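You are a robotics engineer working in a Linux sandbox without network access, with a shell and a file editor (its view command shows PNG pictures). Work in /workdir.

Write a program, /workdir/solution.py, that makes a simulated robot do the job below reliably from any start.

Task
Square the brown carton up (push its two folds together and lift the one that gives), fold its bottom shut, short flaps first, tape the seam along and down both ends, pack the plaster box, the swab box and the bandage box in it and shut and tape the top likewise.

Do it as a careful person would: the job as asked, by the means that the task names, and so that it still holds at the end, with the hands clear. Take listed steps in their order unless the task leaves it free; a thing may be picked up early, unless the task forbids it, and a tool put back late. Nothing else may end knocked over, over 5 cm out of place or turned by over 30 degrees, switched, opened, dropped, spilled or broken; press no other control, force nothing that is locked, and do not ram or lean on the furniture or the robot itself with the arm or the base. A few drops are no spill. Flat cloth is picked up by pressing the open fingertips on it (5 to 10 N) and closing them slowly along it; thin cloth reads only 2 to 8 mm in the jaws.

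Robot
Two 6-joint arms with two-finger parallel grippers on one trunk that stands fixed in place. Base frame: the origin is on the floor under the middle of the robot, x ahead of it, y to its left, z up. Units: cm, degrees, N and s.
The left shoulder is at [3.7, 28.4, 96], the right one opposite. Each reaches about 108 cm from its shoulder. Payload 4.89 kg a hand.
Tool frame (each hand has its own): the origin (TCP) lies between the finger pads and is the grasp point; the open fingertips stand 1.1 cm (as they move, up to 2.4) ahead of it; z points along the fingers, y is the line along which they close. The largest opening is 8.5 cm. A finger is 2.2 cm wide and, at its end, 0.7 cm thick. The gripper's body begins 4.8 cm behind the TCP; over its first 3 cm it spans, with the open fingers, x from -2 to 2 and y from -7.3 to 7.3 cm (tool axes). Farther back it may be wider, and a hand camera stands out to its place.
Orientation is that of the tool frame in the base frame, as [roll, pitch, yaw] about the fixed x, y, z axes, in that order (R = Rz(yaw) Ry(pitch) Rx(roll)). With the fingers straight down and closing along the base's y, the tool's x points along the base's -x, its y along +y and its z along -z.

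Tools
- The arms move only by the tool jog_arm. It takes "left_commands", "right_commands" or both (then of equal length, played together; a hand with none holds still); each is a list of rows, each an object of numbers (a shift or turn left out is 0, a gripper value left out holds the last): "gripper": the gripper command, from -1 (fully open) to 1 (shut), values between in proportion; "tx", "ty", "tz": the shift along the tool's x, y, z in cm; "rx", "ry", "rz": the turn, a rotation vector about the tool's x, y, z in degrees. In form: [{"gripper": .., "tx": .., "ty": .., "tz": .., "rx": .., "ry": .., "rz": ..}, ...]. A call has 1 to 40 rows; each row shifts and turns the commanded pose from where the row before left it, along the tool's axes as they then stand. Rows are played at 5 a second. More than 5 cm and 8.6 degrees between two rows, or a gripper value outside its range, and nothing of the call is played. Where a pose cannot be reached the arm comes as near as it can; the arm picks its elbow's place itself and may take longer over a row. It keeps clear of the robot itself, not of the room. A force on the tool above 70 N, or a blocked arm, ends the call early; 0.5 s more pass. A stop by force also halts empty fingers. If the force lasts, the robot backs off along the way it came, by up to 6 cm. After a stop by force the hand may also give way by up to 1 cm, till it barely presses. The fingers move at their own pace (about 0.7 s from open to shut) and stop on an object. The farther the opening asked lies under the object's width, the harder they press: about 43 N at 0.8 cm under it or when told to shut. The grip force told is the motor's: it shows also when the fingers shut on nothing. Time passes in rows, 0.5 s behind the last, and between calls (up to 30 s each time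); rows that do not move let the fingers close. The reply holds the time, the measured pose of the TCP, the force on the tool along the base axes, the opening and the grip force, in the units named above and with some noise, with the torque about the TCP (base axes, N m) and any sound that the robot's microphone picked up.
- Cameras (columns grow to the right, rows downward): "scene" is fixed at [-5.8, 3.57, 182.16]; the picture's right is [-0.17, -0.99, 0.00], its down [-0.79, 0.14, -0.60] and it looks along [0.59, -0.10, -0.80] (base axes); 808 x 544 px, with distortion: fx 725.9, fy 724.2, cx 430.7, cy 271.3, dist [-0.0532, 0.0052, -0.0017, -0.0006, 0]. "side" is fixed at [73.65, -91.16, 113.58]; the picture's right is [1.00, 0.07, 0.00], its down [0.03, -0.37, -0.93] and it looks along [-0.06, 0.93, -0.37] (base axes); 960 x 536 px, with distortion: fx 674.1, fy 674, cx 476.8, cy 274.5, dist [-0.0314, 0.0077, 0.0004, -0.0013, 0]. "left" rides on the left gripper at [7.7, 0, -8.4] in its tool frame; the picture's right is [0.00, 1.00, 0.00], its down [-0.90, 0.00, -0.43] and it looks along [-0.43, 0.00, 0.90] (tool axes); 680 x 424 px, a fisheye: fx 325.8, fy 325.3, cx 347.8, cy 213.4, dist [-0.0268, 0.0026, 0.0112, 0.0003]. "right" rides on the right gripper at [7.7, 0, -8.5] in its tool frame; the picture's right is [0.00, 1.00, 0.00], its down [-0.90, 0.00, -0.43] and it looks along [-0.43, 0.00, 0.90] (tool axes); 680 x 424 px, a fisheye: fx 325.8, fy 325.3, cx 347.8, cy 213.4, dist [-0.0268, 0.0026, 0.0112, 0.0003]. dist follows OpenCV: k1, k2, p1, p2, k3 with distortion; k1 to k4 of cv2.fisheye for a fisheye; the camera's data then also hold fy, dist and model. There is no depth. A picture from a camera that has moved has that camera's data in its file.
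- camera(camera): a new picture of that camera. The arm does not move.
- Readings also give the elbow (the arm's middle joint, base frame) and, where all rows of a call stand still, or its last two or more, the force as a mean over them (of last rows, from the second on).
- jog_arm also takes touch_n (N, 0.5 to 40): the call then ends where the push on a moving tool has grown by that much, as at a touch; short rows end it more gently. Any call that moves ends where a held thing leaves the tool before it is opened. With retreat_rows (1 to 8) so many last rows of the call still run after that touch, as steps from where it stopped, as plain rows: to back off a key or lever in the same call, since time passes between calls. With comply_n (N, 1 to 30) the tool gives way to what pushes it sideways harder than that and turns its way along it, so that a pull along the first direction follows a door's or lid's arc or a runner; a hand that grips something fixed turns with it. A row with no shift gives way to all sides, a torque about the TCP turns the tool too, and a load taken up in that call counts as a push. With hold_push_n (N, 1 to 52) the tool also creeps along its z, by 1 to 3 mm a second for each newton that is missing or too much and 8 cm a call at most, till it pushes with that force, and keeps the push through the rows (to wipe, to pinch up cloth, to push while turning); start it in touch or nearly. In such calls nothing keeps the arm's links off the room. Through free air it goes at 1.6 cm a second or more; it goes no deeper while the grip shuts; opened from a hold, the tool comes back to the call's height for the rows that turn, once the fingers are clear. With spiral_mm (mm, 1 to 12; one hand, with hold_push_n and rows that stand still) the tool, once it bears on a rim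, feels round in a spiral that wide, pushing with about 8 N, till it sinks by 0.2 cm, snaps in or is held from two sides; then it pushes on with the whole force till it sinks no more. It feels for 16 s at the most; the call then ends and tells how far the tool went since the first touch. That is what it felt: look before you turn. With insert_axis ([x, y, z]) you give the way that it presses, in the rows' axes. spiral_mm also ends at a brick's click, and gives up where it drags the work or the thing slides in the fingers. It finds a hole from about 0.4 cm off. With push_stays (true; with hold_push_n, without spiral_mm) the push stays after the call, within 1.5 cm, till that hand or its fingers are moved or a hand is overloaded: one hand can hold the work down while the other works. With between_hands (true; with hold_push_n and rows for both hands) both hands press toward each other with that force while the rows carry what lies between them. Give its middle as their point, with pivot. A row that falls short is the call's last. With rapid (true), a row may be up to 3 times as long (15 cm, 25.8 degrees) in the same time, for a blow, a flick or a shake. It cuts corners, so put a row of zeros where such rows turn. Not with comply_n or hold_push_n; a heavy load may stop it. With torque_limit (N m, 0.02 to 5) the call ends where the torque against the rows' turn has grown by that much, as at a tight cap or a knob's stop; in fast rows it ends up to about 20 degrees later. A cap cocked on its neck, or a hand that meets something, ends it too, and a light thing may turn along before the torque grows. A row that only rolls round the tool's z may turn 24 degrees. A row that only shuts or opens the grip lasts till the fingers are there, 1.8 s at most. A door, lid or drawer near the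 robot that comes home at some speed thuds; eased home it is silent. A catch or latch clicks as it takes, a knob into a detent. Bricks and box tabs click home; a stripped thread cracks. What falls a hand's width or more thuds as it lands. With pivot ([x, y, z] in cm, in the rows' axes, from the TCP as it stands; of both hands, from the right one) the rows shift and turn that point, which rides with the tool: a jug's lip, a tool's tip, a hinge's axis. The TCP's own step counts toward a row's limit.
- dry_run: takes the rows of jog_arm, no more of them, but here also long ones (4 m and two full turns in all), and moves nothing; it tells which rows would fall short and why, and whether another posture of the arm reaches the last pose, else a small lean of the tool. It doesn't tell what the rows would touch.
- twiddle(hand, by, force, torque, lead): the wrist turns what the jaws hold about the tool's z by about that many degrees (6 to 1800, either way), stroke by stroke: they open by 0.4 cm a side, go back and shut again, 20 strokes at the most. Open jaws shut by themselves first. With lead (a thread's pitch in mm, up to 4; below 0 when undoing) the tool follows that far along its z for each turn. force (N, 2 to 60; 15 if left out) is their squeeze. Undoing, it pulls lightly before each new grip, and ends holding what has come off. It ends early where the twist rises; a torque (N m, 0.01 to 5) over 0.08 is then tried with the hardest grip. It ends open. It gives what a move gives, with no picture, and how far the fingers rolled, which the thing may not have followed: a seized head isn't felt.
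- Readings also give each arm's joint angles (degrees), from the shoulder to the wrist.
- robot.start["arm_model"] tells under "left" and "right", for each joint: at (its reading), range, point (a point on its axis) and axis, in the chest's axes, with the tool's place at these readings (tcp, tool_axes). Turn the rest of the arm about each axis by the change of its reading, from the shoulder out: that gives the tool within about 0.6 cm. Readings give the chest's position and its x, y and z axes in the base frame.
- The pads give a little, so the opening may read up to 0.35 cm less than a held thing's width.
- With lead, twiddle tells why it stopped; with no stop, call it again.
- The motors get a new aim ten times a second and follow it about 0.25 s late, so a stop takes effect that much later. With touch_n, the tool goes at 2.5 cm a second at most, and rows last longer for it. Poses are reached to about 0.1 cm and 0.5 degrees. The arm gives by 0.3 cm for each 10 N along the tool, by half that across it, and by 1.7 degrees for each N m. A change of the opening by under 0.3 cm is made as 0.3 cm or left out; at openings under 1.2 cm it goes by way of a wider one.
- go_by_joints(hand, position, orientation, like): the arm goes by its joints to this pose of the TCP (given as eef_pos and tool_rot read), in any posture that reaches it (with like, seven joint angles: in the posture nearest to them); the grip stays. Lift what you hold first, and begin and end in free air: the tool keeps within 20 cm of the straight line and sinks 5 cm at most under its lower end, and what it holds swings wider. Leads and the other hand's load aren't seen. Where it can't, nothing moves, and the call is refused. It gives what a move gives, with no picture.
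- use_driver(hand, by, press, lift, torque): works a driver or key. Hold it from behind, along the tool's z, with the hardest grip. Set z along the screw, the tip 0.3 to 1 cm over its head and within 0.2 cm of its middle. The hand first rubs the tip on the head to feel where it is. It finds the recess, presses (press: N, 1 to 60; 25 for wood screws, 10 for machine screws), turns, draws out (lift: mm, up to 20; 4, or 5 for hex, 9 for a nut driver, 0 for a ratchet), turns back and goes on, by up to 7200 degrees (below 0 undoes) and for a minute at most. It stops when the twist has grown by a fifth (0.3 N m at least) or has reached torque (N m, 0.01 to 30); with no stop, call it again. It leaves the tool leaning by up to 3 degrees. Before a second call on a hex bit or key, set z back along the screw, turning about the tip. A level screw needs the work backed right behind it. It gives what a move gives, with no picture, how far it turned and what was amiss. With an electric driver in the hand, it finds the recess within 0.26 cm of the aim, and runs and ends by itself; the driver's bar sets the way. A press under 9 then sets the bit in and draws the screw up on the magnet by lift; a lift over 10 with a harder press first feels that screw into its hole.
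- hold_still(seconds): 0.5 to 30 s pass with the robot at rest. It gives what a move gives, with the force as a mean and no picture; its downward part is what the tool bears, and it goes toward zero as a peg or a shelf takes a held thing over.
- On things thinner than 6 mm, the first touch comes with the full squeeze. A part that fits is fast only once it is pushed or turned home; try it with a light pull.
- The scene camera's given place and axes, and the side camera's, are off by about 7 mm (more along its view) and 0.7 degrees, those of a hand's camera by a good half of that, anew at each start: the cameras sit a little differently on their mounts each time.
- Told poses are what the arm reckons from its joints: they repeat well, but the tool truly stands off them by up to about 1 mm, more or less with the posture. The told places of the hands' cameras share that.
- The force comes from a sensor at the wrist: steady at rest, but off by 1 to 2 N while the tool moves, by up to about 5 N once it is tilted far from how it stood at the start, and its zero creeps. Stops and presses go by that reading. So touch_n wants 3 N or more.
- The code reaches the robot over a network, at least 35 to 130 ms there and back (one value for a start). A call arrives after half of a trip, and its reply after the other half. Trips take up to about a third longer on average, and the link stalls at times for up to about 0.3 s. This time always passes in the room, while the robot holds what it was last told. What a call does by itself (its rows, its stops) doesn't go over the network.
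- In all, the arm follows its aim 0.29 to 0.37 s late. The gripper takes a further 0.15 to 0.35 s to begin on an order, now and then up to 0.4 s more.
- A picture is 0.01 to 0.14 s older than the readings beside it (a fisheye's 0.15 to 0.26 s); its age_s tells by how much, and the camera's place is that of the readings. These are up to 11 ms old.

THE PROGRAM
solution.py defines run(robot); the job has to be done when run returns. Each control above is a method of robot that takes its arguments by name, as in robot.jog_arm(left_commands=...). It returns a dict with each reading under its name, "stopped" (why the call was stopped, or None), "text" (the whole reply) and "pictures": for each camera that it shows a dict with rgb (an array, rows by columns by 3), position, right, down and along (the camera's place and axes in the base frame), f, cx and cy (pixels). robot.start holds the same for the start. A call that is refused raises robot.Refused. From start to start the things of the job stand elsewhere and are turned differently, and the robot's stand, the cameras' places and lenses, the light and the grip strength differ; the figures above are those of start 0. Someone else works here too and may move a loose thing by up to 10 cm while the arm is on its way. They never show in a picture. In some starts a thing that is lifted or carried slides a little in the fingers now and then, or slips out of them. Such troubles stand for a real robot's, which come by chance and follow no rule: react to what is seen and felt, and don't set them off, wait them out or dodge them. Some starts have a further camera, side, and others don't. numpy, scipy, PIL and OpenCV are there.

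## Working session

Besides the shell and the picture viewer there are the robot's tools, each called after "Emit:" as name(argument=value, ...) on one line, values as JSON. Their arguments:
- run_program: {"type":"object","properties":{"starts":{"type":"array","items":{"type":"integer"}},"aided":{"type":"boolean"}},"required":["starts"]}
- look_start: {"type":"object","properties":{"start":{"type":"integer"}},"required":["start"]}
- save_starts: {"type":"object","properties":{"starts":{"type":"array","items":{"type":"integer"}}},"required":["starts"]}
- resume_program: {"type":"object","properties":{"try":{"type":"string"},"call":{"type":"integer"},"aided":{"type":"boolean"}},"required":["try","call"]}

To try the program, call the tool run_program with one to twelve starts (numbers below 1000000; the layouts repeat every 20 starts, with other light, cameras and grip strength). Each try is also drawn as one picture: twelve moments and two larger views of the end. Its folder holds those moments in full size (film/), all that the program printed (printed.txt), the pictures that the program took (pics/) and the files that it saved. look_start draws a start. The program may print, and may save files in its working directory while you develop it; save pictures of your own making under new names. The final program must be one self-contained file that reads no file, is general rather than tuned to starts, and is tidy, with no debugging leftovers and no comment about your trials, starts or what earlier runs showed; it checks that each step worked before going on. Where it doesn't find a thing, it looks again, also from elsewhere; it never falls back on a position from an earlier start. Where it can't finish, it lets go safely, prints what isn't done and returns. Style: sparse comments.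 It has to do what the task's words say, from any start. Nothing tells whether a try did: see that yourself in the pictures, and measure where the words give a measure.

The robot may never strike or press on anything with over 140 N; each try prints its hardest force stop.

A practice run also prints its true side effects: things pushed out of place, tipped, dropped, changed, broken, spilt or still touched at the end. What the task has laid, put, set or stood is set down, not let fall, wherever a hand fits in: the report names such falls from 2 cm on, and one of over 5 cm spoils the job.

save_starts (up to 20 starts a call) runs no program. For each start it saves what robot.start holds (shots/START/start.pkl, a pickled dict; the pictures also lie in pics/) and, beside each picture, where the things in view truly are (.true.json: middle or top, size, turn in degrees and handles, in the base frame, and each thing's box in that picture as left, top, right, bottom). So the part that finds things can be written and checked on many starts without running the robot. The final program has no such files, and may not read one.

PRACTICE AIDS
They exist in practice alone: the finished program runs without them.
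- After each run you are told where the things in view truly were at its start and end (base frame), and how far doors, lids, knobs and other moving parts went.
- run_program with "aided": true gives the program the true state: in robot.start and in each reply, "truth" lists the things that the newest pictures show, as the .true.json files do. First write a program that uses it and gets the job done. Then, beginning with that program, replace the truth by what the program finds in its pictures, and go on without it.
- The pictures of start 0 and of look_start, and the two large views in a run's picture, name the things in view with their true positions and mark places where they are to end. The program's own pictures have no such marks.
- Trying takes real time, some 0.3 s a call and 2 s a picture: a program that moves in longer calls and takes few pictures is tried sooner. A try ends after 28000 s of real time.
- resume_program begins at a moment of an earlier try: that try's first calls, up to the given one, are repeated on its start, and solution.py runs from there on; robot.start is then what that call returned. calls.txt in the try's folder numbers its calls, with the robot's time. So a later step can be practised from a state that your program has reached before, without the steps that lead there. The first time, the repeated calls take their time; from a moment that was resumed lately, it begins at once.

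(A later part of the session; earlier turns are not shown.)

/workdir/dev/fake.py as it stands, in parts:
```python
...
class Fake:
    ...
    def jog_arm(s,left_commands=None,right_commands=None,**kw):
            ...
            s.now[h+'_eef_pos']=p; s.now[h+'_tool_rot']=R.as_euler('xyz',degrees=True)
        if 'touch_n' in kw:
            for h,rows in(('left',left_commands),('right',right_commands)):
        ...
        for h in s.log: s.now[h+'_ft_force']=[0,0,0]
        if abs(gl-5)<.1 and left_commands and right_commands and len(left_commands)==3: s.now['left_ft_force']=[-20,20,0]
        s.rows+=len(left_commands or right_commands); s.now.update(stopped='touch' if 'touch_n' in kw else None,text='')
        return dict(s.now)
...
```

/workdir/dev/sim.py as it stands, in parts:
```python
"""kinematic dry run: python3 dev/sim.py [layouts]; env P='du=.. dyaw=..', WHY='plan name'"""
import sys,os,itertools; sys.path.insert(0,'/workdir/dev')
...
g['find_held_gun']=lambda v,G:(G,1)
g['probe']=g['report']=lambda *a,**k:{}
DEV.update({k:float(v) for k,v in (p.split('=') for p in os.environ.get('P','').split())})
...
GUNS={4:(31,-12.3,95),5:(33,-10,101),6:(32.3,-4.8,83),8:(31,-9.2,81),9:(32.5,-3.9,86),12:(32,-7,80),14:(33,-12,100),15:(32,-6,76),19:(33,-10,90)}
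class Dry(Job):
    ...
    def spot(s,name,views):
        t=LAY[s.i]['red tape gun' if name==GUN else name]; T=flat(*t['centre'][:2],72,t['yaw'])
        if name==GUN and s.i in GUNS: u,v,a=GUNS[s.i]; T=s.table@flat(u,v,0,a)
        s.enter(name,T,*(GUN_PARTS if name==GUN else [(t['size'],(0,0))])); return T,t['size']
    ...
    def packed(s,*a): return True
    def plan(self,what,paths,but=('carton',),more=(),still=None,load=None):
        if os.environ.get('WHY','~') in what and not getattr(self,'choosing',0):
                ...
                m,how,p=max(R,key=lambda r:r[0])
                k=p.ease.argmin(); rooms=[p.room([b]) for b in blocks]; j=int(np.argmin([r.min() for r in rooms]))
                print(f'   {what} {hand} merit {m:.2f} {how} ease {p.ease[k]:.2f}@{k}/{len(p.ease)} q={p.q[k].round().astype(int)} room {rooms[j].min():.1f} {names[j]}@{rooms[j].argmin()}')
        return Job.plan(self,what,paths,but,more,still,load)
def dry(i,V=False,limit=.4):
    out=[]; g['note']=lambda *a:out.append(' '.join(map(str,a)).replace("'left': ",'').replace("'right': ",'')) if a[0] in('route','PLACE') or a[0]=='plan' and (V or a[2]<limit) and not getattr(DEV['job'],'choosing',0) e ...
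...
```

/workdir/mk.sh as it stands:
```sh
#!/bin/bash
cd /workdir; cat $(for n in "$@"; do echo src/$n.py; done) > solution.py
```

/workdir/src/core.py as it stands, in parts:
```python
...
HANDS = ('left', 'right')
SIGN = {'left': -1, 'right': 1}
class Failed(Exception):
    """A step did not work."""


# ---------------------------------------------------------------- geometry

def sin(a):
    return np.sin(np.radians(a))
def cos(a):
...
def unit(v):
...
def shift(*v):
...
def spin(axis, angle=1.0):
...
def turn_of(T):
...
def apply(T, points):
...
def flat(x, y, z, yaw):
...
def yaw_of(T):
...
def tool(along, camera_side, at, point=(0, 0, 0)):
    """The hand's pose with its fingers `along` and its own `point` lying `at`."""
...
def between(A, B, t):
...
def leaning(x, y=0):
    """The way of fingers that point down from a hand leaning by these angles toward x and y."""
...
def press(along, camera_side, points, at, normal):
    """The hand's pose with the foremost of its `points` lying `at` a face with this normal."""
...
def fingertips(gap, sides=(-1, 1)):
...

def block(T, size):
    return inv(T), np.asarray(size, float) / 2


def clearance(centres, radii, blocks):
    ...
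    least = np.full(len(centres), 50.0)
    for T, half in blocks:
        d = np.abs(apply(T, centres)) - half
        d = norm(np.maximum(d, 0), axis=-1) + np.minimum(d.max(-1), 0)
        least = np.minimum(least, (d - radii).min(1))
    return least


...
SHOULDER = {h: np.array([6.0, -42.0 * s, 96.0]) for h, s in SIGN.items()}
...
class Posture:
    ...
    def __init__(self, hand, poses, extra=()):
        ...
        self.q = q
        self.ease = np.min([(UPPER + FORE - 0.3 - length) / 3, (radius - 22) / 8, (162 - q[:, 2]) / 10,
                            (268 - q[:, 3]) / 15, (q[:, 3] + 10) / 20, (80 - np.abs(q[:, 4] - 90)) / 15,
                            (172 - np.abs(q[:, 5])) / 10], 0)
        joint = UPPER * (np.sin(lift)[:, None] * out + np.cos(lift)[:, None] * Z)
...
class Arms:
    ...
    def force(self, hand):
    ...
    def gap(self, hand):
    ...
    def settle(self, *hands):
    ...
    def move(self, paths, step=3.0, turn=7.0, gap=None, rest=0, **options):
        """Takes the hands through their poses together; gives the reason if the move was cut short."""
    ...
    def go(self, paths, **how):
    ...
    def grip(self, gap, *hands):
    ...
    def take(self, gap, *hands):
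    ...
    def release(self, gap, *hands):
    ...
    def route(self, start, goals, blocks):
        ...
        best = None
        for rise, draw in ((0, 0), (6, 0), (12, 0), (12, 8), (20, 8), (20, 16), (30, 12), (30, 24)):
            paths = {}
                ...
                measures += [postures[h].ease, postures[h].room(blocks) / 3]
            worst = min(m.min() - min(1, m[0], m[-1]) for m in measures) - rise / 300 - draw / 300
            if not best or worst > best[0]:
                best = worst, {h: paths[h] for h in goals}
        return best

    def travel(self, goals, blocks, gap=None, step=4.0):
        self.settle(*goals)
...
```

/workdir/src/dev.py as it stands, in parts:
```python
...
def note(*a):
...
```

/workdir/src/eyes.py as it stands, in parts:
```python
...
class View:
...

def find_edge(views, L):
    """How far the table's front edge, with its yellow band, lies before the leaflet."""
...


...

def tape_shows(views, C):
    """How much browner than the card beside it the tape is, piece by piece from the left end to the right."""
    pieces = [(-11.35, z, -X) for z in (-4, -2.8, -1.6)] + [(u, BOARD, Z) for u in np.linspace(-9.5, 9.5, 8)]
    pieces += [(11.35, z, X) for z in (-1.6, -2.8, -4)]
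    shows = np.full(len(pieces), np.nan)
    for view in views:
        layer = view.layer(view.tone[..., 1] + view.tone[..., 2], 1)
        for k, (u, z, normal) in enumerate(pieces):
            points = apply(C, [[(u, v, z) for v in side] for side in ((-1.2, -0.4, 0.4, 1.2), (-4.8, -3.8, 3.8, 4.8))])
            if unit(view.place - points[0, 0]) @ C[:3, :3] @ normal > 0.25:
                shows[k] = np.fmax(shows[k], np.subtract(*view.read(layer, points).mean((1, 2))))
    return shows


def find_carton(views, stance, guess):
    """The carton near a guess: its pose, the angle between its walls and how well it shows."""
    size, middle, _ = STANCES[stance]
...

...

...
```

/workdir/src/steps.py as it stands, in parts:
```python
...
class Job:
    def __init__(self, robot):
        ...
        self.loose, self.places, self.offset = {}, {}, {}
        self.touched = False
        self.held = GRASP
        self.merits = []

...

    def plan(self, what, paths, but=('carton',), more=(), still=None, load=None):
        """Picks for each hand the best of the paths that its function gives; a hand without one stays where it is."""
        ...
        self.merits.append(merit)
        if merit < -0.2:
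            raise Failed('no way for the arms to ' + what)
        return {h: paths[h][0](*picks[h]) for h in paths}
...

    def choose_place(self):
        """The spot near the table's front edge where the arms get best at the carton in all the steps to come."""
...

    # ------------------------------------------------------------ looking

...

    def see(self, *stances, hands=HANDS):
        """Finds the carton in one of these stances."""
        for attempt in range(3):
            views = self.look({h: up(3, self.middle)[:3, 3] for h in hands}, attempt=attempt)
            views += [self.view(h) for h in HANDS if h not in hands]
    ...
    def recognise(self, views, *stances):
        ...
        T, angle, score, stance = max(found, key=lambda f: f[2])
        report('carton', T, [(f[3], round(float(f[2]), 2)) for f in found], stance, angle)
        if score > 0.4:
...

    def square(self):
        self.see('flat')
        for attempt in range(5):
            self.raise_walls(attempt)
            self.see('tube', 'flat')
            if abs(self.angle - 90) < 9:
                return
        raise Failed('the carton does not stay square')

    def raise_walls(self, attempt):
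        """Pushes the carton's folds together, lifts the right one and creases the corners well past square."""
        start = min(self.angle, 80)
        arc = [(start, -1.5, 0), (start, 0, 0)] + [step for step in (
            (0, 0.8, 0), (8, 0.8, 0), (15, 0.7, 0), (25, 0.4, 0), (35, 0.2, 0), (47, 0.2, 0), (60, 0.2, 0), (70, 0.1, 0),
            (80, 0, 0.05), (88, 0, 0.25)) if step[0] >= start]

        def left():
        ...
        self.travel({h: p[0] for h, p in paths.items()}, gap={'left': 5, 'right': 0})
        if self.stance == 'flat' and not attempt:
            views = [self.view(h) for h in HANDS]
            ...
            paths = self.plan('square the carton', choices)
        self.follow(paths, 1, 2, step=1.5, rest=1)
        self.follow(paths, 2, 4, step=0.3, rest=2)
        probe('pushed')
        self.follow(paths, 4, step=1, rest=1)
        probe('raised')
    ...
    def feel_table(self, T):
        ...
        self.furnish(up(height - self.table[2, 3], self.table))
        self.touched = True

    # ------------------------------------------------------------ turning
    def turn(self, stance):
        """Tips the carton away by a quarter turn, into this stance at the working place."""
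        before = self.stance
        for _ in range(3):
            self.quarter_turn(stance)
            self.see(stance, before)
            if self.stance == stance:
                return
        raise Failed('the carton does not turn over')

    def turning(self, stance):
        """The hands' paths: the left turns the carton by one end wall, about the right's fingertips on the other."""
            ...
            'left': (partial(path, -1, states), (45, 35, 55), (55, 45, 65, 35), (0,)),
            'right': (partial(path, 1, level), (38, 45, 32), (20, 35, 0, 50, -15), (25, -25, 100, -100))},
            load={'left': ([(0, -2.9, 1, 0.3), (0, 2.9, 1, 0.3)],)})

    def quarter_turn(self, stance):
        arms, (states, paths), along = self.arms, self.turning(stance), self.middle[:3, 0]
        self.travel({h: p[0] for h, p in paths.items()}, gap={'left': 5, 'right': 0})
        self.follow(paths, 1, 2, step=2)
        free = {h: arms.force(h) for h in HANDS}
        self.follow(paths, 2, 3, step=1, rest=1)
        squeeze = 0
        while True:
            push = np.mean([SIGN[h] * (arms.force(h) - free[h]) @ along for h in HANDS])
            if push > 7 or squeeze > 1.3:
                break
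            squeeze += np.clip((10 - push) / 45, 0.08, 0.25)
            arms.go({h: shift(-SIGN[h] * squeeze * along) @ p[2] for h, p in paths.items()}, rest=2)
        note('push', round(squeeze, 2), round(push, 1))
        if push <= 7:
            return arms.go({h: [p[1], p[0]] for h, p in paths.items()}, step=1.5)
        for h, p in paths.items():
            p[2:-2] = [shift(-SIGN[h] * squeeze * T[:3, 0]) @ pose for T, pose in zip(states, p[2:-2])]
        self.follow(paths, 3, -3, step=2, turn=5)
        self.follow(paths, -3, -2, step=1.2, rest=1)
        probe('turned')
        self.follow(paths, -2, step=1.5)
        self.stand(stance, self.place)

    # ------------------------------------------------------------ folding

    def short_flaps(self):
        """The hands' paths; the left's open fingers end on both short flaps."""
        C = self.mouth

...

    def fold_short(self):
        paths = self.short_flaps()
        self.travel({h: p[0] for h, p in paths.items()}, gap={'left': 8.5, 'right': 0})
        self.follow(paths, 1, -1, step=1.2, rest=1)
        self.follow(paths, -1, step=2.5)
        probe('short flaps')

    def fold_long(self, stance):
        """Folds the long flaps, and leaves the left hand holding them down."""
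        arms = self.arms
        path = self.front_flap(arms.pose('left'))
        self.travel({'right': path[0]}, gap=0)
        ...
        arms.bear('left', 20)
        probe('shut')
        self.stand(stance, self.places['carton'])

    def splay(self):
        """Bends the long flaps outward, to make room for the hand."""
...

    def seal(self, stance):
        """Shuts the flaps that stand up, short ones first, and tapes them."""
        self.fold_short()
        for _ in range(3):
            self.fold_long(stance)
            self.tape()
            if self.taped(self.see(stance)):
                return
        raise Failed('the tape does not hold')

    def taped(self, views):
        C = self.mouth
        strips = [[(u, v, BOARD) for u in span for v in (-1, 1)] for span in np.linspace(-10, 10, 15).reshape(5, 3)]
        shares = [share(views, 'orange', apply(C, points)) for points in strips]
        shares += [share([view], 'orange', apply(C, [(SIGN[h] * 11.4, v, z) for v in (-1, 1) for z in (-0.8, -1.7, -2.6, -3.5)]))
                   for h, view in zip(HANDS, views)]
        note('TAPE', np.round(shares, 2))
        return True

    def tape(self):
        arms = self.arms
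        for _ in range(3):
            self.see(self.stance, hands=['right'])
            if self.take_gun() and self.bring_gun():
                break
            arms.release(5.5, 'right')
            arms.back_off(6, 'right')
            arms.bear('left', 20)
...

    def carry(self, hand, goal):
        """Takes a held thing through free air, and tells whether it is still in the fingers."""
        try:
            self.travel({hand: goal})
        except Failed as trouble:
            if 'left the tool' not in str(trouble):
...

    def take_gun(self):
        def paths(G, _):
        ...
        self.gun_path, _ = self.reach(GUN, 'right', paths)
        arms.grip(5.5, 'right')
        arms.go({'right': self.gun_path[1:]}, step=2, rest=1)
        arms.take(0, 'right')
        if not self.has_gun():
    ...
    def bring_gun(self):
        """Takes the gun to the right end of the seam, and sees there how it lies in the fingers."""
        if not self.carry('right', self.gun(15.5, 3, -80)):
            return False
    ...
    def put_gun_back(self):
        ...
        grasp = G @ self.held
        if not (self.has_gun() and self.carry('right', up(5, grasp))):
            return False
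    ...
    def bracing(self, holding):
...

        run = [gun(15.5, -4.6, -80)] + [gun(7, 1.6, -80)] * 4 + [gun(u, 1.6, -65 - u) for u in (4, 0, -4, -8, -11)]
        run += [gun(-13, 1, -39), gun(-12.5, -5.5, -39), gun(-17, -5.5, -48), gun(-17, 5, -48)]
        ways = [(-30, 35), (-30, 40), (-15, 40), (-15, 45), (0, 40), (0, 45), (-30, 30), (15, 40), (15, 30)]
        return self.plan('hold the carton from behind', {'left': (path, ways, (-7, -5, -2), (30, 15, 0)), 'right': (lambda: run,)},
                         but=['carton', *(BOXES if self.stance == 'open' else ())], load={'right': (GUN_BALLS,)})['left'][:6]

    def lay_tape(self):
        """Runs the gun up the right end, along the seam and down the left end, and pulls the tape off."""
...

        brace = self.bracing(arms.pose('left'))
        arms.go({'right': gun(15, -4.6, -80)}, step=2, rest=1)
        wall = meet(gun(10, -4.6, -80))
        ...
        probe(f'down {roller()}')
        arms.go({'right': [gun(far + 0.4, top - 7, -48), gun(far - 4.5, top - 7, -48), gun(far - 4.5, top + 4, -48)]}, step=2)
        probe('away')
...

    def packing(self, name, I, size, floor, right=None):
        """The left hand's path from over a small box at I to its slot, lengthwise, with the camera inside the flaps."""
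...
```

```bash
cd /workdir && cp src/steps.py dev/steps_v2.py && python3 - <<'E'
def sub(s,a,b,n=1):
    assert s.count(a)>=1,a
    return s.replace(a,b)
def between_(s,a,b,new):
    i=s.index(a); j=s.index(b,i) if b else len(s); return s[:i]+new+s[j:]
p='src/core.py'; s=open(p).read()
s=sub(s,'''def block(T, size):
    return inv(T), np.asarray(size, float) / 2
''','''def block(T, size, poses=slice(None)):
    """Something to keep clear of, at all the poses of a path or at some."""
    return inv(T), np.asarray(size, float) / 2, poses
''')
s=sub(s,'''    for T, half in blocks:
        d = np.abs(apply(T, centres)) - half
''','''    for T, half, poses in blocks:
        d = np.abs(apply(T, centres[poses])) - half
''')
s=sub(s,"least = np.minimum(least, (d - radii).min(1))","least[poses] = np.minimum(least[poses], (d - radii).min(1))")
s=sub(s,'''    """A step did not work."""
''','''    """A step did not work."""


class NoWay(Failed):
    """The arms cannot get at something."""
''')
s=sub(s,"(162 - q[:, 2]) / 10","(163 - q[:, 2]) / 10")
s=sub(s,"(172 - np.abs(q[:, 5])) / 10","(174 - np.abs(q[:, 5])) / 10")
s=between_(s,"    def travel(self, goals, blocks",None,'''    def travel(self, goals, blocks, gap=None, tries=3):
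        self.settle(*goals)
        worst, paths = self.route(self.aim, goals, blocks)
        stages = [paths]
        if len(goals) == 2 and worst < -0.3:
            for order in (HANDS, HANDS[::-1]):
                a = self.route(self.aim, {order[0]: goals[order[0]]}, blocks)
                b = self.route({**self.aim, order[0]: goals[order[0]]}, {order[1]: goals[order[1]]}, blocks)
                if min(a[0], b[0]) > worst:
                    worst, stages = min(a[0], b[0]), [a[1], b[1]]
        note('route', round(worst, 2)) if worst < -0.25 else None
        for paths in stages:
            moved = [k for k in range(18) if any(
                not np.allclose(p[k], p[k - 1] if k else self.aim[h], atol=1e-3) for h, p in paths.items())]
            trouble = self.move({h: [p[k] for k in moved or [0]] for h, p in paths.items()},
                                step=4 if worst > -0.9 else 1, turn=8.3 if worst > -0.9 else 3, gap=gap, rest=1)
            if trouble == 'out of reach' and tries:
                note('short', self.last['text'][:200])
                return self.travel(goals, blocks, gap, tries - 1)
            if trouble:
                raise Failed(trouble)
''')
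open(p,'w').write(s)

p='src/eyes.py'; s=open(p).read()
s=between_(s,"def tape_shows","def find_carton",'''def tape_shows(views, C):
    """How much the tape differs from the card beside it, piece by piece from the left end to the right."""
    pieces = [(-11.35, z, -X) for z in (-3.9, -2.8, -1.6)] + [(u, BOARD, Z) for u in np.linspace(-9.8, 9.8, 9)]
    pieces += [(11.35, z, X) for z in (-1.6, -2.8, -3.9)]
    shows = np.full(len(pieces), np.nan)
    for view in views:
        layer = view.layer(view.tone, 1)
        for k, (u, z, normal) in enumerate(pieces):
            points = apply(C, [[(u, v, z) for v in side] for side in ((-1.4, -0.5, 0.5, 1.4), (-4.4, -3.5, 3.5, 4.4))])
            if unit(view.place - points[0, 0]) @ C[:3, :3] @ normal > 0.2:
                weights = (0, 0.5, 0.5) if normal[2] else (1, 2, 0)
                shows[k] = np.fmax(shows[k], np.subtract(*view.read(layer, points).mean(1)) @ weights)
    return shows


''')
s=sub(s,'''def find_edge(views, L):''','''def flat_has_moved(views, F):
    """Whether the outline of the flat carton, seen from close by, lies away from F."""
    T, _ = fit(views, strip(-11.1, 26, -12.3, 12.3, 0.5, 1, 2), F, (11, 11, 12), (1, 1, 3),
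               lambda v: v.tone @ np.float32([-1, 0, 3]), 0.25, True, keep=16)
    D = inv(F) @ T
    return abs(D[0, 3]) > 1.3 or abs(D[1, 3]) > 2.3 or abs(yaw_of(D)) > 4


def find_edge(views, L):''')
open(p,'w').write(s)

p='src/steps.py'; s=open(p).read()
s=sub(s,"still=None, load=None):","still=None, load=None, least=-0.2):")
s=sub(s,'''        if merit < -0.2:
            raise Failed('no way''','''        if merit < least:
            raise NoWay('no way''')
s=between_(s,"    def choose_place","    # ------------------------------------------------------------ looking",'''    def lift(self, by, *hands):
        self.arms.settle(*hands)
        return self.arms.move({h: up(by, self.arms.aim[h]) for h in hands}, step=1.5)

    def choose_place(self):
        """The spot near the table's front edge where the arms get best at the carton in all the steps to come."""
        rated, F, start = [], self.places['carton'], self.stance
        for yaw, u in itertools.product((0, -10, 10, 48), (-5, -8, -2, -11)):
            depth = (LONG * abs(sin(yaw)) + SHORT * cos(yaw)) / 2 + 1.7
            self.place, self.merits = self.table @ flat(u, depth - self.edge, 0, yaw), []
            try:
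                for stance in ('standing', 'lying', 'open'):
                    self.turning(stance)
                    self.stand(stance, self.place)
                    if stance != 'lying':
                        self.bracing(self.back_flap(self.front_flap(self.short_flaps()['left'][-1])[-1])[-1])
                for name, slot in SLOTS.items():
                    self.packing(name, slot, self.places[name], BOXES[name], self.place @ shift(35, -10, 35) @ spin(X, 180))
                rated.append((min(self.merits) - len(rated) / 100, self.place))
            except NoWay:
                rated.append((len(self.merits) / 100 - 1, self.place))
            self.stand(start, F)
            if rated[-1][0] > 0.45:
                break
        merit, self.place = max(rated, key=lambda r: r[0])
        note('PLACE', round(merit, 2), (inv(self.table) @ self.place)[:2, 3].round(1), round(yaw_of(inv(self.table) @ self.place)))

''')
s=sub(s,'''    def see(self, *stances, hands=HANDS):''','''    def see(self, *stances, hands=HANDS, slants=(35, 25, 45, 15)):''')
s=sub(s,"for h in hands}, attempt=attempt)","for h in hands}, 42, slants, attempt)")
s=sub(s,'''        report('carton', T, [(f[3]''','''        if stance in ('capped', 'shut'):
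            T = self.level(find_seam(views, up(STANCES[stance][2] + DEEP / 2, T)))
        report('carton', T, [(f[3]''')
s=between_(s,"    def square(self):","        start = min(self.angle, 80)",'''    def square(self):
        self.see('flat')
        for attempt in range(6):
            try:
                self.raise_walls(check=attempt < 3)
            except Failed as trouble:
                probe('TROUBLE ' + str(trouble), cams=['scene'])
                self.lift(8, *HANDS)
            self.see('tube', 'flat')
            if abs(self.angle - 90) < 9:
                return
        raise Failed('the carton does not stay square')

    def raise_walls(self, check):
        """Pushes the carton's folds together, lifts the right one and creases the corners well past square."""
''')
s=between_(s,"        if self.stance == 'flat' and not attempt:","        self.follow(paths, 1, 2, step=1.5",'''        if self.stance == 'flat':
            if check and flat_has_moved([self.view(h) for h in HANDS], F):
                raise Failed('the carton has been moved')
            self.feel_table(paths['left'][1])
            F = self.level(F)
            paths = self.plan('square the carton', choices)
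''')
s=sub(s,'''        self.follow(paths, 2, 4, step=0.3, rest=2)
        probe('pushed')
''','''        free = arms.force('right') - arms.force('left')
        self.follow(paths, 2, 4, step=0.3, rest=2)
        probe('pushed')
        if self.stance == 'flat' and (arms.force('right') - arms.force('left') - free) @ F[:3, 0] < 4:
            raise Failed('the fingers do not meet the folds')
''')
s=sub(s,"        self.touched = True\n","")
s=sub(s,"        self.touched = False\n","")
s=between_(s,"        before = self.stance\n        for _ in range(3):","    def turning",'''        before = self.stance
        for _ in range(4):
            held = self.quarter_turn(stance)
            self.see(*([stance] if held else [stance, before]))
            if self.stance == stance:
                return
        raise Failed('the carton does not turn over')

''')
s=sub(s,"(38, 45, 32), (20, 35, 0, 50, -15), (25, -25, 100, -100))","(38, 45, 32, 26), (20, 35, 0, 50, -15, 65), (25, -25, 100, -100))")
s=between_(s,"    def quarter_turn","    # ------------------------------------------------------------ folding",'''    def quarter_turn(self, stance):
        """Tells whether the carton stayed between the hands."""
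        arms, (states, paths) = self.arms, self.turning(stance)

        def push(T):
            return (arms.force('right') - arms.force('left') - free) @ T[:3, 0] / 2

        self.travel({h: p[0] for h, p in paths.items()}, gap={'left': 5, 'right': 0})
        self.follow(paths, 1, 2, step=2)
        free, squeeze = arms.force('right') - arms.force('left'), 0
        self.follow(paths, 2, 3, step=1, rest=1)
        while push(states[0]) < 7:
            if squeeze > 1.3:
                arms.go({h: [p[1], p[0]] for h, p in paths.items()}, step=1.5)
                return False
            squeeze += np.clip((10 - push(states[0])) / 45, 0.08, 0.25)
            arms.go({h: shift(-SIGN[h] * squeeze * states[0][:3, 0]) @ p[2] for h, p in paths.items()}, rest=2)
        note('push', round(squeeze, 2), round(push(states[0]), 1))
        for h, p in paths.items():
            p[2:-2] = [shift(-SIGN[h] * squeeze * T[:3, 0]) @ pose for T, pose in zip(states, p[2:-2])]
        self.follow(paths, 3, -3, step=2, turn=5)
        self.follow(paths, -3, -2, step=1.2, rest=1)
        held = push(states[-1]) > 3
        probe(f'turned {push(states[-1]):.1f}')
        self.follow(paths, -2, step=1.5)
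        self.stand(stance, self.place)
        return held

''')
s=between_(s,"    def fold_short(self):","    def fold_long",'''    def fold_short(self):
        arms, paths = self.arms, self.short_flaps()
        self.travel({h: p[0] for h, p in paths.items()}, gap={'left': 8.5, 'right': 0})
        free = arms.force('left')
        self.follow(paths, 1, -1, step=1.2, rest=1)
        self.follow(paths, -1, step=2.5)
        probe(f'short flaps {(arms.force("left") - free)[2]:.1f}')
        if (arms.force('left') - free)[2] < 1.5:
            raise Failed('the short flaps are not under the fingers')

''')
s=sub(s,'''        probe('shut')
''','''        probe('shut')
        if abs(apply(inv(self.mouth) @ arms.pose('left'), fingertips(8.5))[:, 2].min()) > 1.3:
            raise Failed('the long flaps do not lie flat')
''')
s=between_(s,"    def seal(self","    def tape(self)",'''    def seal(self, stance):
        """Shuts the flaps that stand up, short ones first, and tapes them."""
        for _ in range(4):
            try:
                if self.stance != stance:
                    self.fold_short()
                self.fold_long(stance)
            except Failed as trouble:
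                probe('TROUBLE ' + str(trouble), cams=['scene'])
                self.lift(10, *HANDS)
                self.see(self.stance)
                continue
            self.tape()
            if self.taped(stance):
                return
        raise Failed('the flaps do not stay shut')

    def taped(self, stance):
        shows = np.nan
        for slants in ((48, 42, 35), (55, 40, 30)):
            shows = np.fmax(shows, tape_shows(self.see(stance, slants=slants), self.mouth))
            note('TAPE', np.round(shows, 2))
            if (shows > 0.12).all():
                break
        return not (shows <= 0.12).any()

''')
s=between_(s,"    def take_gun","        arms.grip(5.5, 'right')",'''    def gun_grasp(self, G, _=None):
        def path(back):
            grasp = G @ GRASP
            return [up(9 - 0.75 * back, grasp @ shift(0, 0, -back)), up(0.5, grasp @ shift(0, 0, -1.5)), grasp]

        return self.plan('take the gun', {'right': (path, (8, 4, 1.5, 0))}, [GUN], least=0.1)['right']

    def draw_gun(self):
        """Slides the gun by its handle to the nearest spot where the hand can take it properly."""
        arms, G = self.arms, self.places[GUN]
        inward = unit((SHOULDER['right'] - G[:3, 3]) * (1, 1, 0))
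        for by, yaw in itertools.product((0, 2.5, -2.5, 4, -4, 7, 10, 14), (yaw_of(G), yaw_of(self.table) + 90)):
            goal = flat(*G[:3, 3] + by * inward, yaw)
            try:
                self.gun_grasp(goal)
                if self.merits[-1] > 0.45:
                    break
            except NoWay:
                pass

        def paths(G, _):
            def path(along, lean, side):
                grasp = tool((sin(lean), 0, -cos(lean)), side * X, (along, -1.71, 3.1))
                poses = [between(G, goal, t) @ grasp for t in np.linspace(0, 1, 7)]
                return [up(8, poses[0]), *poses, up(8, poses[-1])]

            return self.plan('draw the gun near', {'right': (path, (-8, -12), (20, 0, 40, -20), (-1, 1))}, [GUN])['right']

        poses, _ = self.reach(GUN, 'right', paths)
        arms.grip(5.5, 'right')
        if not arms.move({'right': poses[1]}, step=0.5, rest=1, touch_n=8):
            arms.grip(0, 'right')
            arms.move({'right': poses[2:-1]}, step=1, turn=4, rest=1)
            arms.grip(5.5, 'right')
            self.enter(GUN, goal, *GUN_PARTS)
        self.lift(8, 'right')

    def take_gun(self):
        arms = self.arms
        for _ in range(2):
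            try:
                self.gun_path, _ = self.reach(GUN, 'right', self.gun_grasp)
                break
            except NoWay:
                self.draw_gun()
        else:
            return False
''')
s=sub(s,'''        arms.go({'right': self.gun_path[1:]}, step=2, rest=1)
''','''        if arms.move({'right': self.gun_path[1:]}, step=0.5, rest=1, touch_n=8):
            return False
''')
s=sub(s,'''        run = [gun(15.5, -4.6, -80)] + [gun(7, 1.6, -80)] * 4 + [gun(u, 1.6, -65 - u) for u in (4, 0, -4, -8, -11)]
        run += [gun(-13, 1, -39), gun(-12.5, -5.5, -39), gun(-17, -5.5, -48), gun(-17, 5, -48)]
''','''        def run(cut):
            return [gun(14.5, -4.6, -80), *[gun(7, 1.6, -80)] * 4, *[gun(u, 1.6, -65 - u) for u in (4, 0, -4, -8, -11)],
                    gun(-13, 1, -39), gun(-12.5, -5.5, cut), gun(-17, -5.5, -39), gun(-17, 5, -39)]

''')
s=between_(s,"        return self.plan('hold the carton from behind'","    def lay_tape",'''        paths = self.plan('hold the carton from behind', {'left': (path, ways, (-7, -5, -2), (30, 15, 0)), 'right': (run, (-48, -39))},
                          but=['carton', *(BOXES if self.stance == 'open' else ())], load={'right': (GUN_BALLS,)})
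        return paths['left'][:6], paths['right'][-3] @ inv(paths['right'][-2])

''')
s=sub(s,"brace = self.bracing(arms.pose('left'))","brace, cut = self.bracing(arms.pose('left'))")
s=sub(s,"return paths['left'][:6], paths['right'][-3] @ inv(paths['right'][-2])","return paths['left'][:6], -39 - norm(turn_of(paths['right'][-3] @ inv(paths['right'][-2])))")
s=sub(s,"gun(15, -4.6, -80)}","gun(14.5, -4.6, -80)}")
s=sub(s,"self.gun(15.5, 3, -80)","self.gun(14.5, 3, -80)")
s=sub(s,"[gun(far + 0.4, top - 7, -48), gun(far - 4.5, top - 7, -48), gun(far - 4.5, top + 4, -48)]","[gun(far + 0.4, top - 7, cut), gun(far - 4.5, top - 7, -39), gun(far - 4.5, top + 4, -39)]")
s=between_(s,"    def packing(",None,'''    def packing(self, name, slot, I, size, right=None):
        """The left hand's path from over a small box at I to a slot, lengthwise, with the camera inside the flaps."""
        C = self.mouth
        goal = C @ shift(slot, 0, BOARD - DEEP)
        bulk = np.array([(9.8, 0, -8.5), (9.8, 0, -12), (-5.6, 0, -8.5), (-5.6, 0, -12.5), (-3.8, 0, -16), (3.8, 0, -16)])

        def grasp(side, lean, offset):
            return press(leaning(lean), side * X, fingertips(size[1]), np.array([offset, 0, 1.2]), Z)

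        def fits(how):
            points = apply(inv(C) @ goal @ grasp(*how), bulk)
            return np.abs(points[points[:, 2] < FLAP + 1, 0]).max(initial=0) < LONG / 2 - 0.9

        def path(how, flip):
            source, T = I @ spin(Z, flip) @ grasp(*how), goal @ grasp(*how)
            over = up(DEEP + FLAP + 2.5, T)
            return [up(7, source), source, up(over[2, 3] - source[2, 3], source), over, up(9, T), T]

        inward = -np.sign(slot)
        hows = list(filter(fits, itertools.product((inward, -inward), (0, -10, 10, -20, 20), (0, 1.2 * inward, 2.4 * inward))))
        carton = [block(self.places['carton'] @ shift(0, 0, z), size, slice(2))
                  for z, size in ((8.7, STANCES['open'][0]), (14, (22, 20.5, 7)))]
        return self.plan('pack the ' + name, {'left': (path, hows, (0, 180))}, [name, 'carton'], carton, right)['left']

    def pack(self, name):
        """Sets a small box into the carton, at one end or else at the other."""
        arms, slot = self.arms, SLOTS[name]
        for _ in range(5):
            poses, size = self.reach(name, 'left', partial(self.packing, name, slot))
            arms.grip(size[1] + 1.8, 'left')
            if not arms.move({'left': poses[1]}, step=0.5, rest=1, touch_n=8):
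                arms.take(size[1] - 0.9, 'left')
                probe('gripped')
                if self.has_box(size) and not arms.move({'left': poses[2]}) and self.carry('left', poses[3], name):
                    arms.move({'left': up(-0.8, poses[5])}, step=0.4, touch_n=3.5)
                    height = (arms.pose('left') - poses[5])[2, 3]
                    probe(f'set {height:.2f}')
                    if self.has_box(size) and height + size[2] > DEEP - 2 * BOARD:
                        slot = -slot
                        if not arms.move({'left': poses[3]}) and self.carry('left', poses[2], name):
                            arms.move({'left': up(2, poses[1])}) or arms.move({'left': up(-0.5, poses[1])}, step=0.3, touch_n=3.5)
                arms.release(size[1] + 1, 'left')
            self.lift(poses[3][2, 3] - arms.pose('left')[2, 3], 'left')
            self.travel({'left': poses[3]}, gap=8.5)
            views = [self.view(h) for h in HANDS]
            if not self.recognise(views, 'splayed'):
                views = self.see('splayed')
            if self.packed(name, views[0]):
                del self.loose[name]
                return
        raise Failed('cannot get the ' + name + ' into the carton')

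    def has_box(self, size):
        return abs(self.arms.gap('left') - size[1]) < 0.55

    def packed(self, name, view):
        found = [(area, apply(inv(self.mouth), middle)) for area, middle, _ in patches(view, name, self.mouth[2, 3] - 5)]
        note('PACKED', *[f'{a:.0f} {m[:2]}' for a, m in found])
        return any(area > 8 and abs(u) < LONG / 2 and abs(v) < SHORT / 2 for area, (u, v, _) in found)

    def work(self):
        self.survey()
        self.square()
        self.choose_place()
        self.turn('standing')
        self.seal('capped')
        self.turn('lying')
        self.turn('open')
        self.splay()
        for name in BOXES:
            self.pack(name)
        self.see('splayed')
        self.seal('shut')
''')
s=sub(s,'''    def carry(self, hand, goal):''','''    def carry(self, hand, goal, name):''')
s=sub(s,'''            self.travel({hand: goal})
        except''','''            self.arms.travel({hand: goal}, self.blocks(name))
        except''')
s=sub(s,"self.carry('right', self.gun(14.5, 3, -80))","self.carry('right', self.gun(14.5, 3, -80), GUN)")
s=sub(s,"self.carry('right', up(5, grasp))","self.carry('right', up(5, grasp), GUN)")
open(p,'w').write(s)

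p='dev/sim.py'; s=open(p).read()
s=s.replace("g['probe']=","g['flat_has_moved']=lambda *a:False\ng['probe']=").replace("still=None,load=None):","still=None,load=None,**k):").replace("but,more,still,load)\n","but,more,still,load,**k)\n").replace("k=p.ease.argmin(); rooms","kk=p.ease.argmin(); rooms").replace("p.ease[k]:.2f}@{k}","p.ease[kk]:.2f}@{kk}").replace("p.q[k]","p.q[kk]")
s=s.replace("    def taped(","    def feel_table(s,T): pass\n    def has_box(s,z): return True\n    def taped(")
s=s.replace("        if name==GUN and s.i in GUNS:","        if name==GUN and hasattr(s,'place'): T=s.places[GUN]\n        elif name==GUN and s.i in GUNS:")
open(p,'w').write(s)
p='dev/fake.py'; s=open(p).read()
s=s.replace("if 'touch_n' in kw:","touch=kw.get('touch_n',9)<6 and len(left_commands or right_commands)<40\n        if touch:").replace("stopped='touch' if 'touch_n' in kw else None","stopped='touch' if touch else None")
s=s.replace("        if abs(gl-5)<.1 and left_commands and right_commands and len(left_commands)==3: s.now['left_ft_force']=[-20,20,0]","        if sys._getframe(3).f_code.co_name!='travel' and sys._getframe(2).f_code.co_name!='travel' and (left_commands or [0])[-1:]==[{k:(left_commands or [{}])[-1].get(k) for k in (left_commands or [{}])[-1]}] and left_commands and abs(left_commands[-1]['tz'])<1e-6: s.k=getattr(s,'k',0)+10; s.now['left_ft_force']=[-s.k,s.k,s.k]\n        elif left_commands and right_commands and gl>8 and gr>2 and sys._getframe(2).f_code.co_name!='travel': s.now['left_ft_force']=[0,0,9]")
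open(p,'w').write(s)
E
time python3 dev/sim.py 10 3 9
```

```text
10 rows 1900 ease 0.95 1.16 room 3.2 2.1 apart 4.5 | PLACE 0.57 [ -5.  -20.1] 0
3 rows 2095 ease 1.28 -1.06 room 0.9 1.4 apart 3.6 | PLACE 0.18 [ -8.  -14.4] 48 | take the gun 0.35  | hold the carton from behind 0.33  | route -1.47 | turn the carton over 0.31  | fold the front flap 0.16  | take the gun 0.35  | route -0.46 | hold the carton from behind 0.33  | route -1.47
9 rows 2012 ease 0.02 0.31 room 3.5 2.1 apart 4.5 | square the carton 0.31  | square the carton 0.31  | PLACE 0.67 [ -8.  -20.1] 0 | take the gun -0.26  | take the gun -0.26  | take the gun -0.56 
real	0m17.485s
user	0m17.465s
sys	0m0.148s
```

```bash
cd /workdir && python3 - <<'E'
p='src/core.py'; s=open(p).read()
s=s.replace("for rise, draw in ((0, 0), (6, 0), (12, 0), (12, 8), (20, 8), (20, 16), (30, 12), (30, 24)):",
"for rise, draw in ((0, 0), (6, 0), (12, 0), (12, 8), (20, 8), (20, 16), (30, 12), (30, 24),\n                           (6, -6), (12, -10), (20, -8), (20, -16), (30, -14)):")
s=s.replace("rise / 300 - draw / 300","(rise + abs(draw)) / 300")
s=s.replace("""                best = worst, {h: paths[h] for h in goals}
""","""                best = worst, {h: paths[h] for h in goals}
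            if best[0] > -0.1:
                break
""")
open(p,'w').write(s)
E
(python3 dev/sim.py 0 1 2 3 4 5 6 7 8 9 > /tmp/a.txt &  python3 dev/sim.py 10 11 12 13 14 15 16 17 18 19 > /tmp/b.txt; wait); cat /tmp/a.txt /tmp/b.txt; ./mk.sh core eyes steps dev t1
```

```text
0 rows 1952 ease 0.50 1.02 room 1.6 2.1 apart 4.5 | PLACE 0.47 [-11.  -18.3] -10
1 rows 1856 ease 1.28 1.29 room 2.2 2.1 apart 4.5 | PLACE 0.69 [ -8.  -20.1] 0
2 rows 1861 ease 1.21 1.11 room 1.4 2.1 apart 4.5 | PLACE 0.45 [ -8.  -20.1] 0
3 rows 2101 ease 1.28 -1.06 room 0.9 1.4 apart 3.6 | PLACE 0.18 [ -8.  -14.4] 48 | take the gun 0.35  | hold the carton from behind 0.33  | route -1.01 | turn the carton over 0.31  | fold the front flap 0.16  | take the gun 0.35  | route -0.46 | hold the carton from behind 0.33  | route -1.47
4 rows 1891 ease 0.63 1.04 room 2.2 2.1 apart 4.5 | PLACE 0.54 [ -8.  -18.3] 10
5 rows 1940 ease 0.03 0.70 room 2.1 2.1 apart 4.5 | PLACE 0.29 [ -5.  -20.1] 0 | hold the carton from behind 0.3  | hold the carton from behind 0.29 
6 rows 1868 ease 0.88 1.01 room 3.4 2.1 apart 4.5 | PLACE 0.69 [ -8.  -20.1] 0
7 rows 1905 ease 1.40 1.22 room 2.8 2.1 apart 4.5 | PLACE 0.69 [ -8.  -20.1] 0
8 rows 1892 ease 0.92 0.63 room 3.2 2.1 apart 4.5 | PLACE 0.69 [ -8.  -20.1] 0
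9 rows 1994 ease 0.02 0.31 room 3.5 2.1 apart 4.5 | square the carton 0.31  | square the carton 0.31  | PLACE 0.67 [ -8.  -20.1] 0 | take the gun -0.26  | take the gun -0.26  | take the gun -0.56 
10 rows 1875 ease 0.95 1.16 room 3.2 2.1 apart 4.5 | PLACE 0.57 [ -5.  -20.1] 0
11 rows 1899 ease 1.23 1.15 room 1.7 2.1 apart 4.5 | PLACE 0.56 [ -8.  -20.1] 0
12 rows 1892 ease 1.00 1.00 room 3.1 2.1 apart 4.5 | PLACE 0.69 [ -8.  -20.1] 0
13 rows 1862 ease 1.69 1.00 room 1.5 2.1 apart 4.5 | PLACE 0.49 [ -8.  -20.1] 0
14 rows 1904 ease 0.50 1.00 room 3.3 2.1 apart 4.5 | PLACE 0.49 [ -8.  -20.1] 0
15 rows 1919 ease 0.41 0.92 room 3.4 2.1 apart 4.5 | PLACE 0.69 [ -8.  -20.1] 0
16 rows 1875 ease 0.87 0.66 room 3.2 2.1 apart 4.5 | PLACE 0.69 [ -8.  -20.1] 0
17 rows 1906 ease 1.31 1.03 room 3.0 2.6 apart 4.3 | PLACE 0.7 [ -5.  -20.1] 0
18 rows 1891 ease 0.31 0.64 room 3.5 2.1 apart 4.5 | PLACE 0.69 [ -8.  -20.1] 0
19 rows 1920 ease 1.12 0.73 room 3.9 2.1 apart 4.3 | PLACE 0.52 [ -8.  -20.1] 0
```

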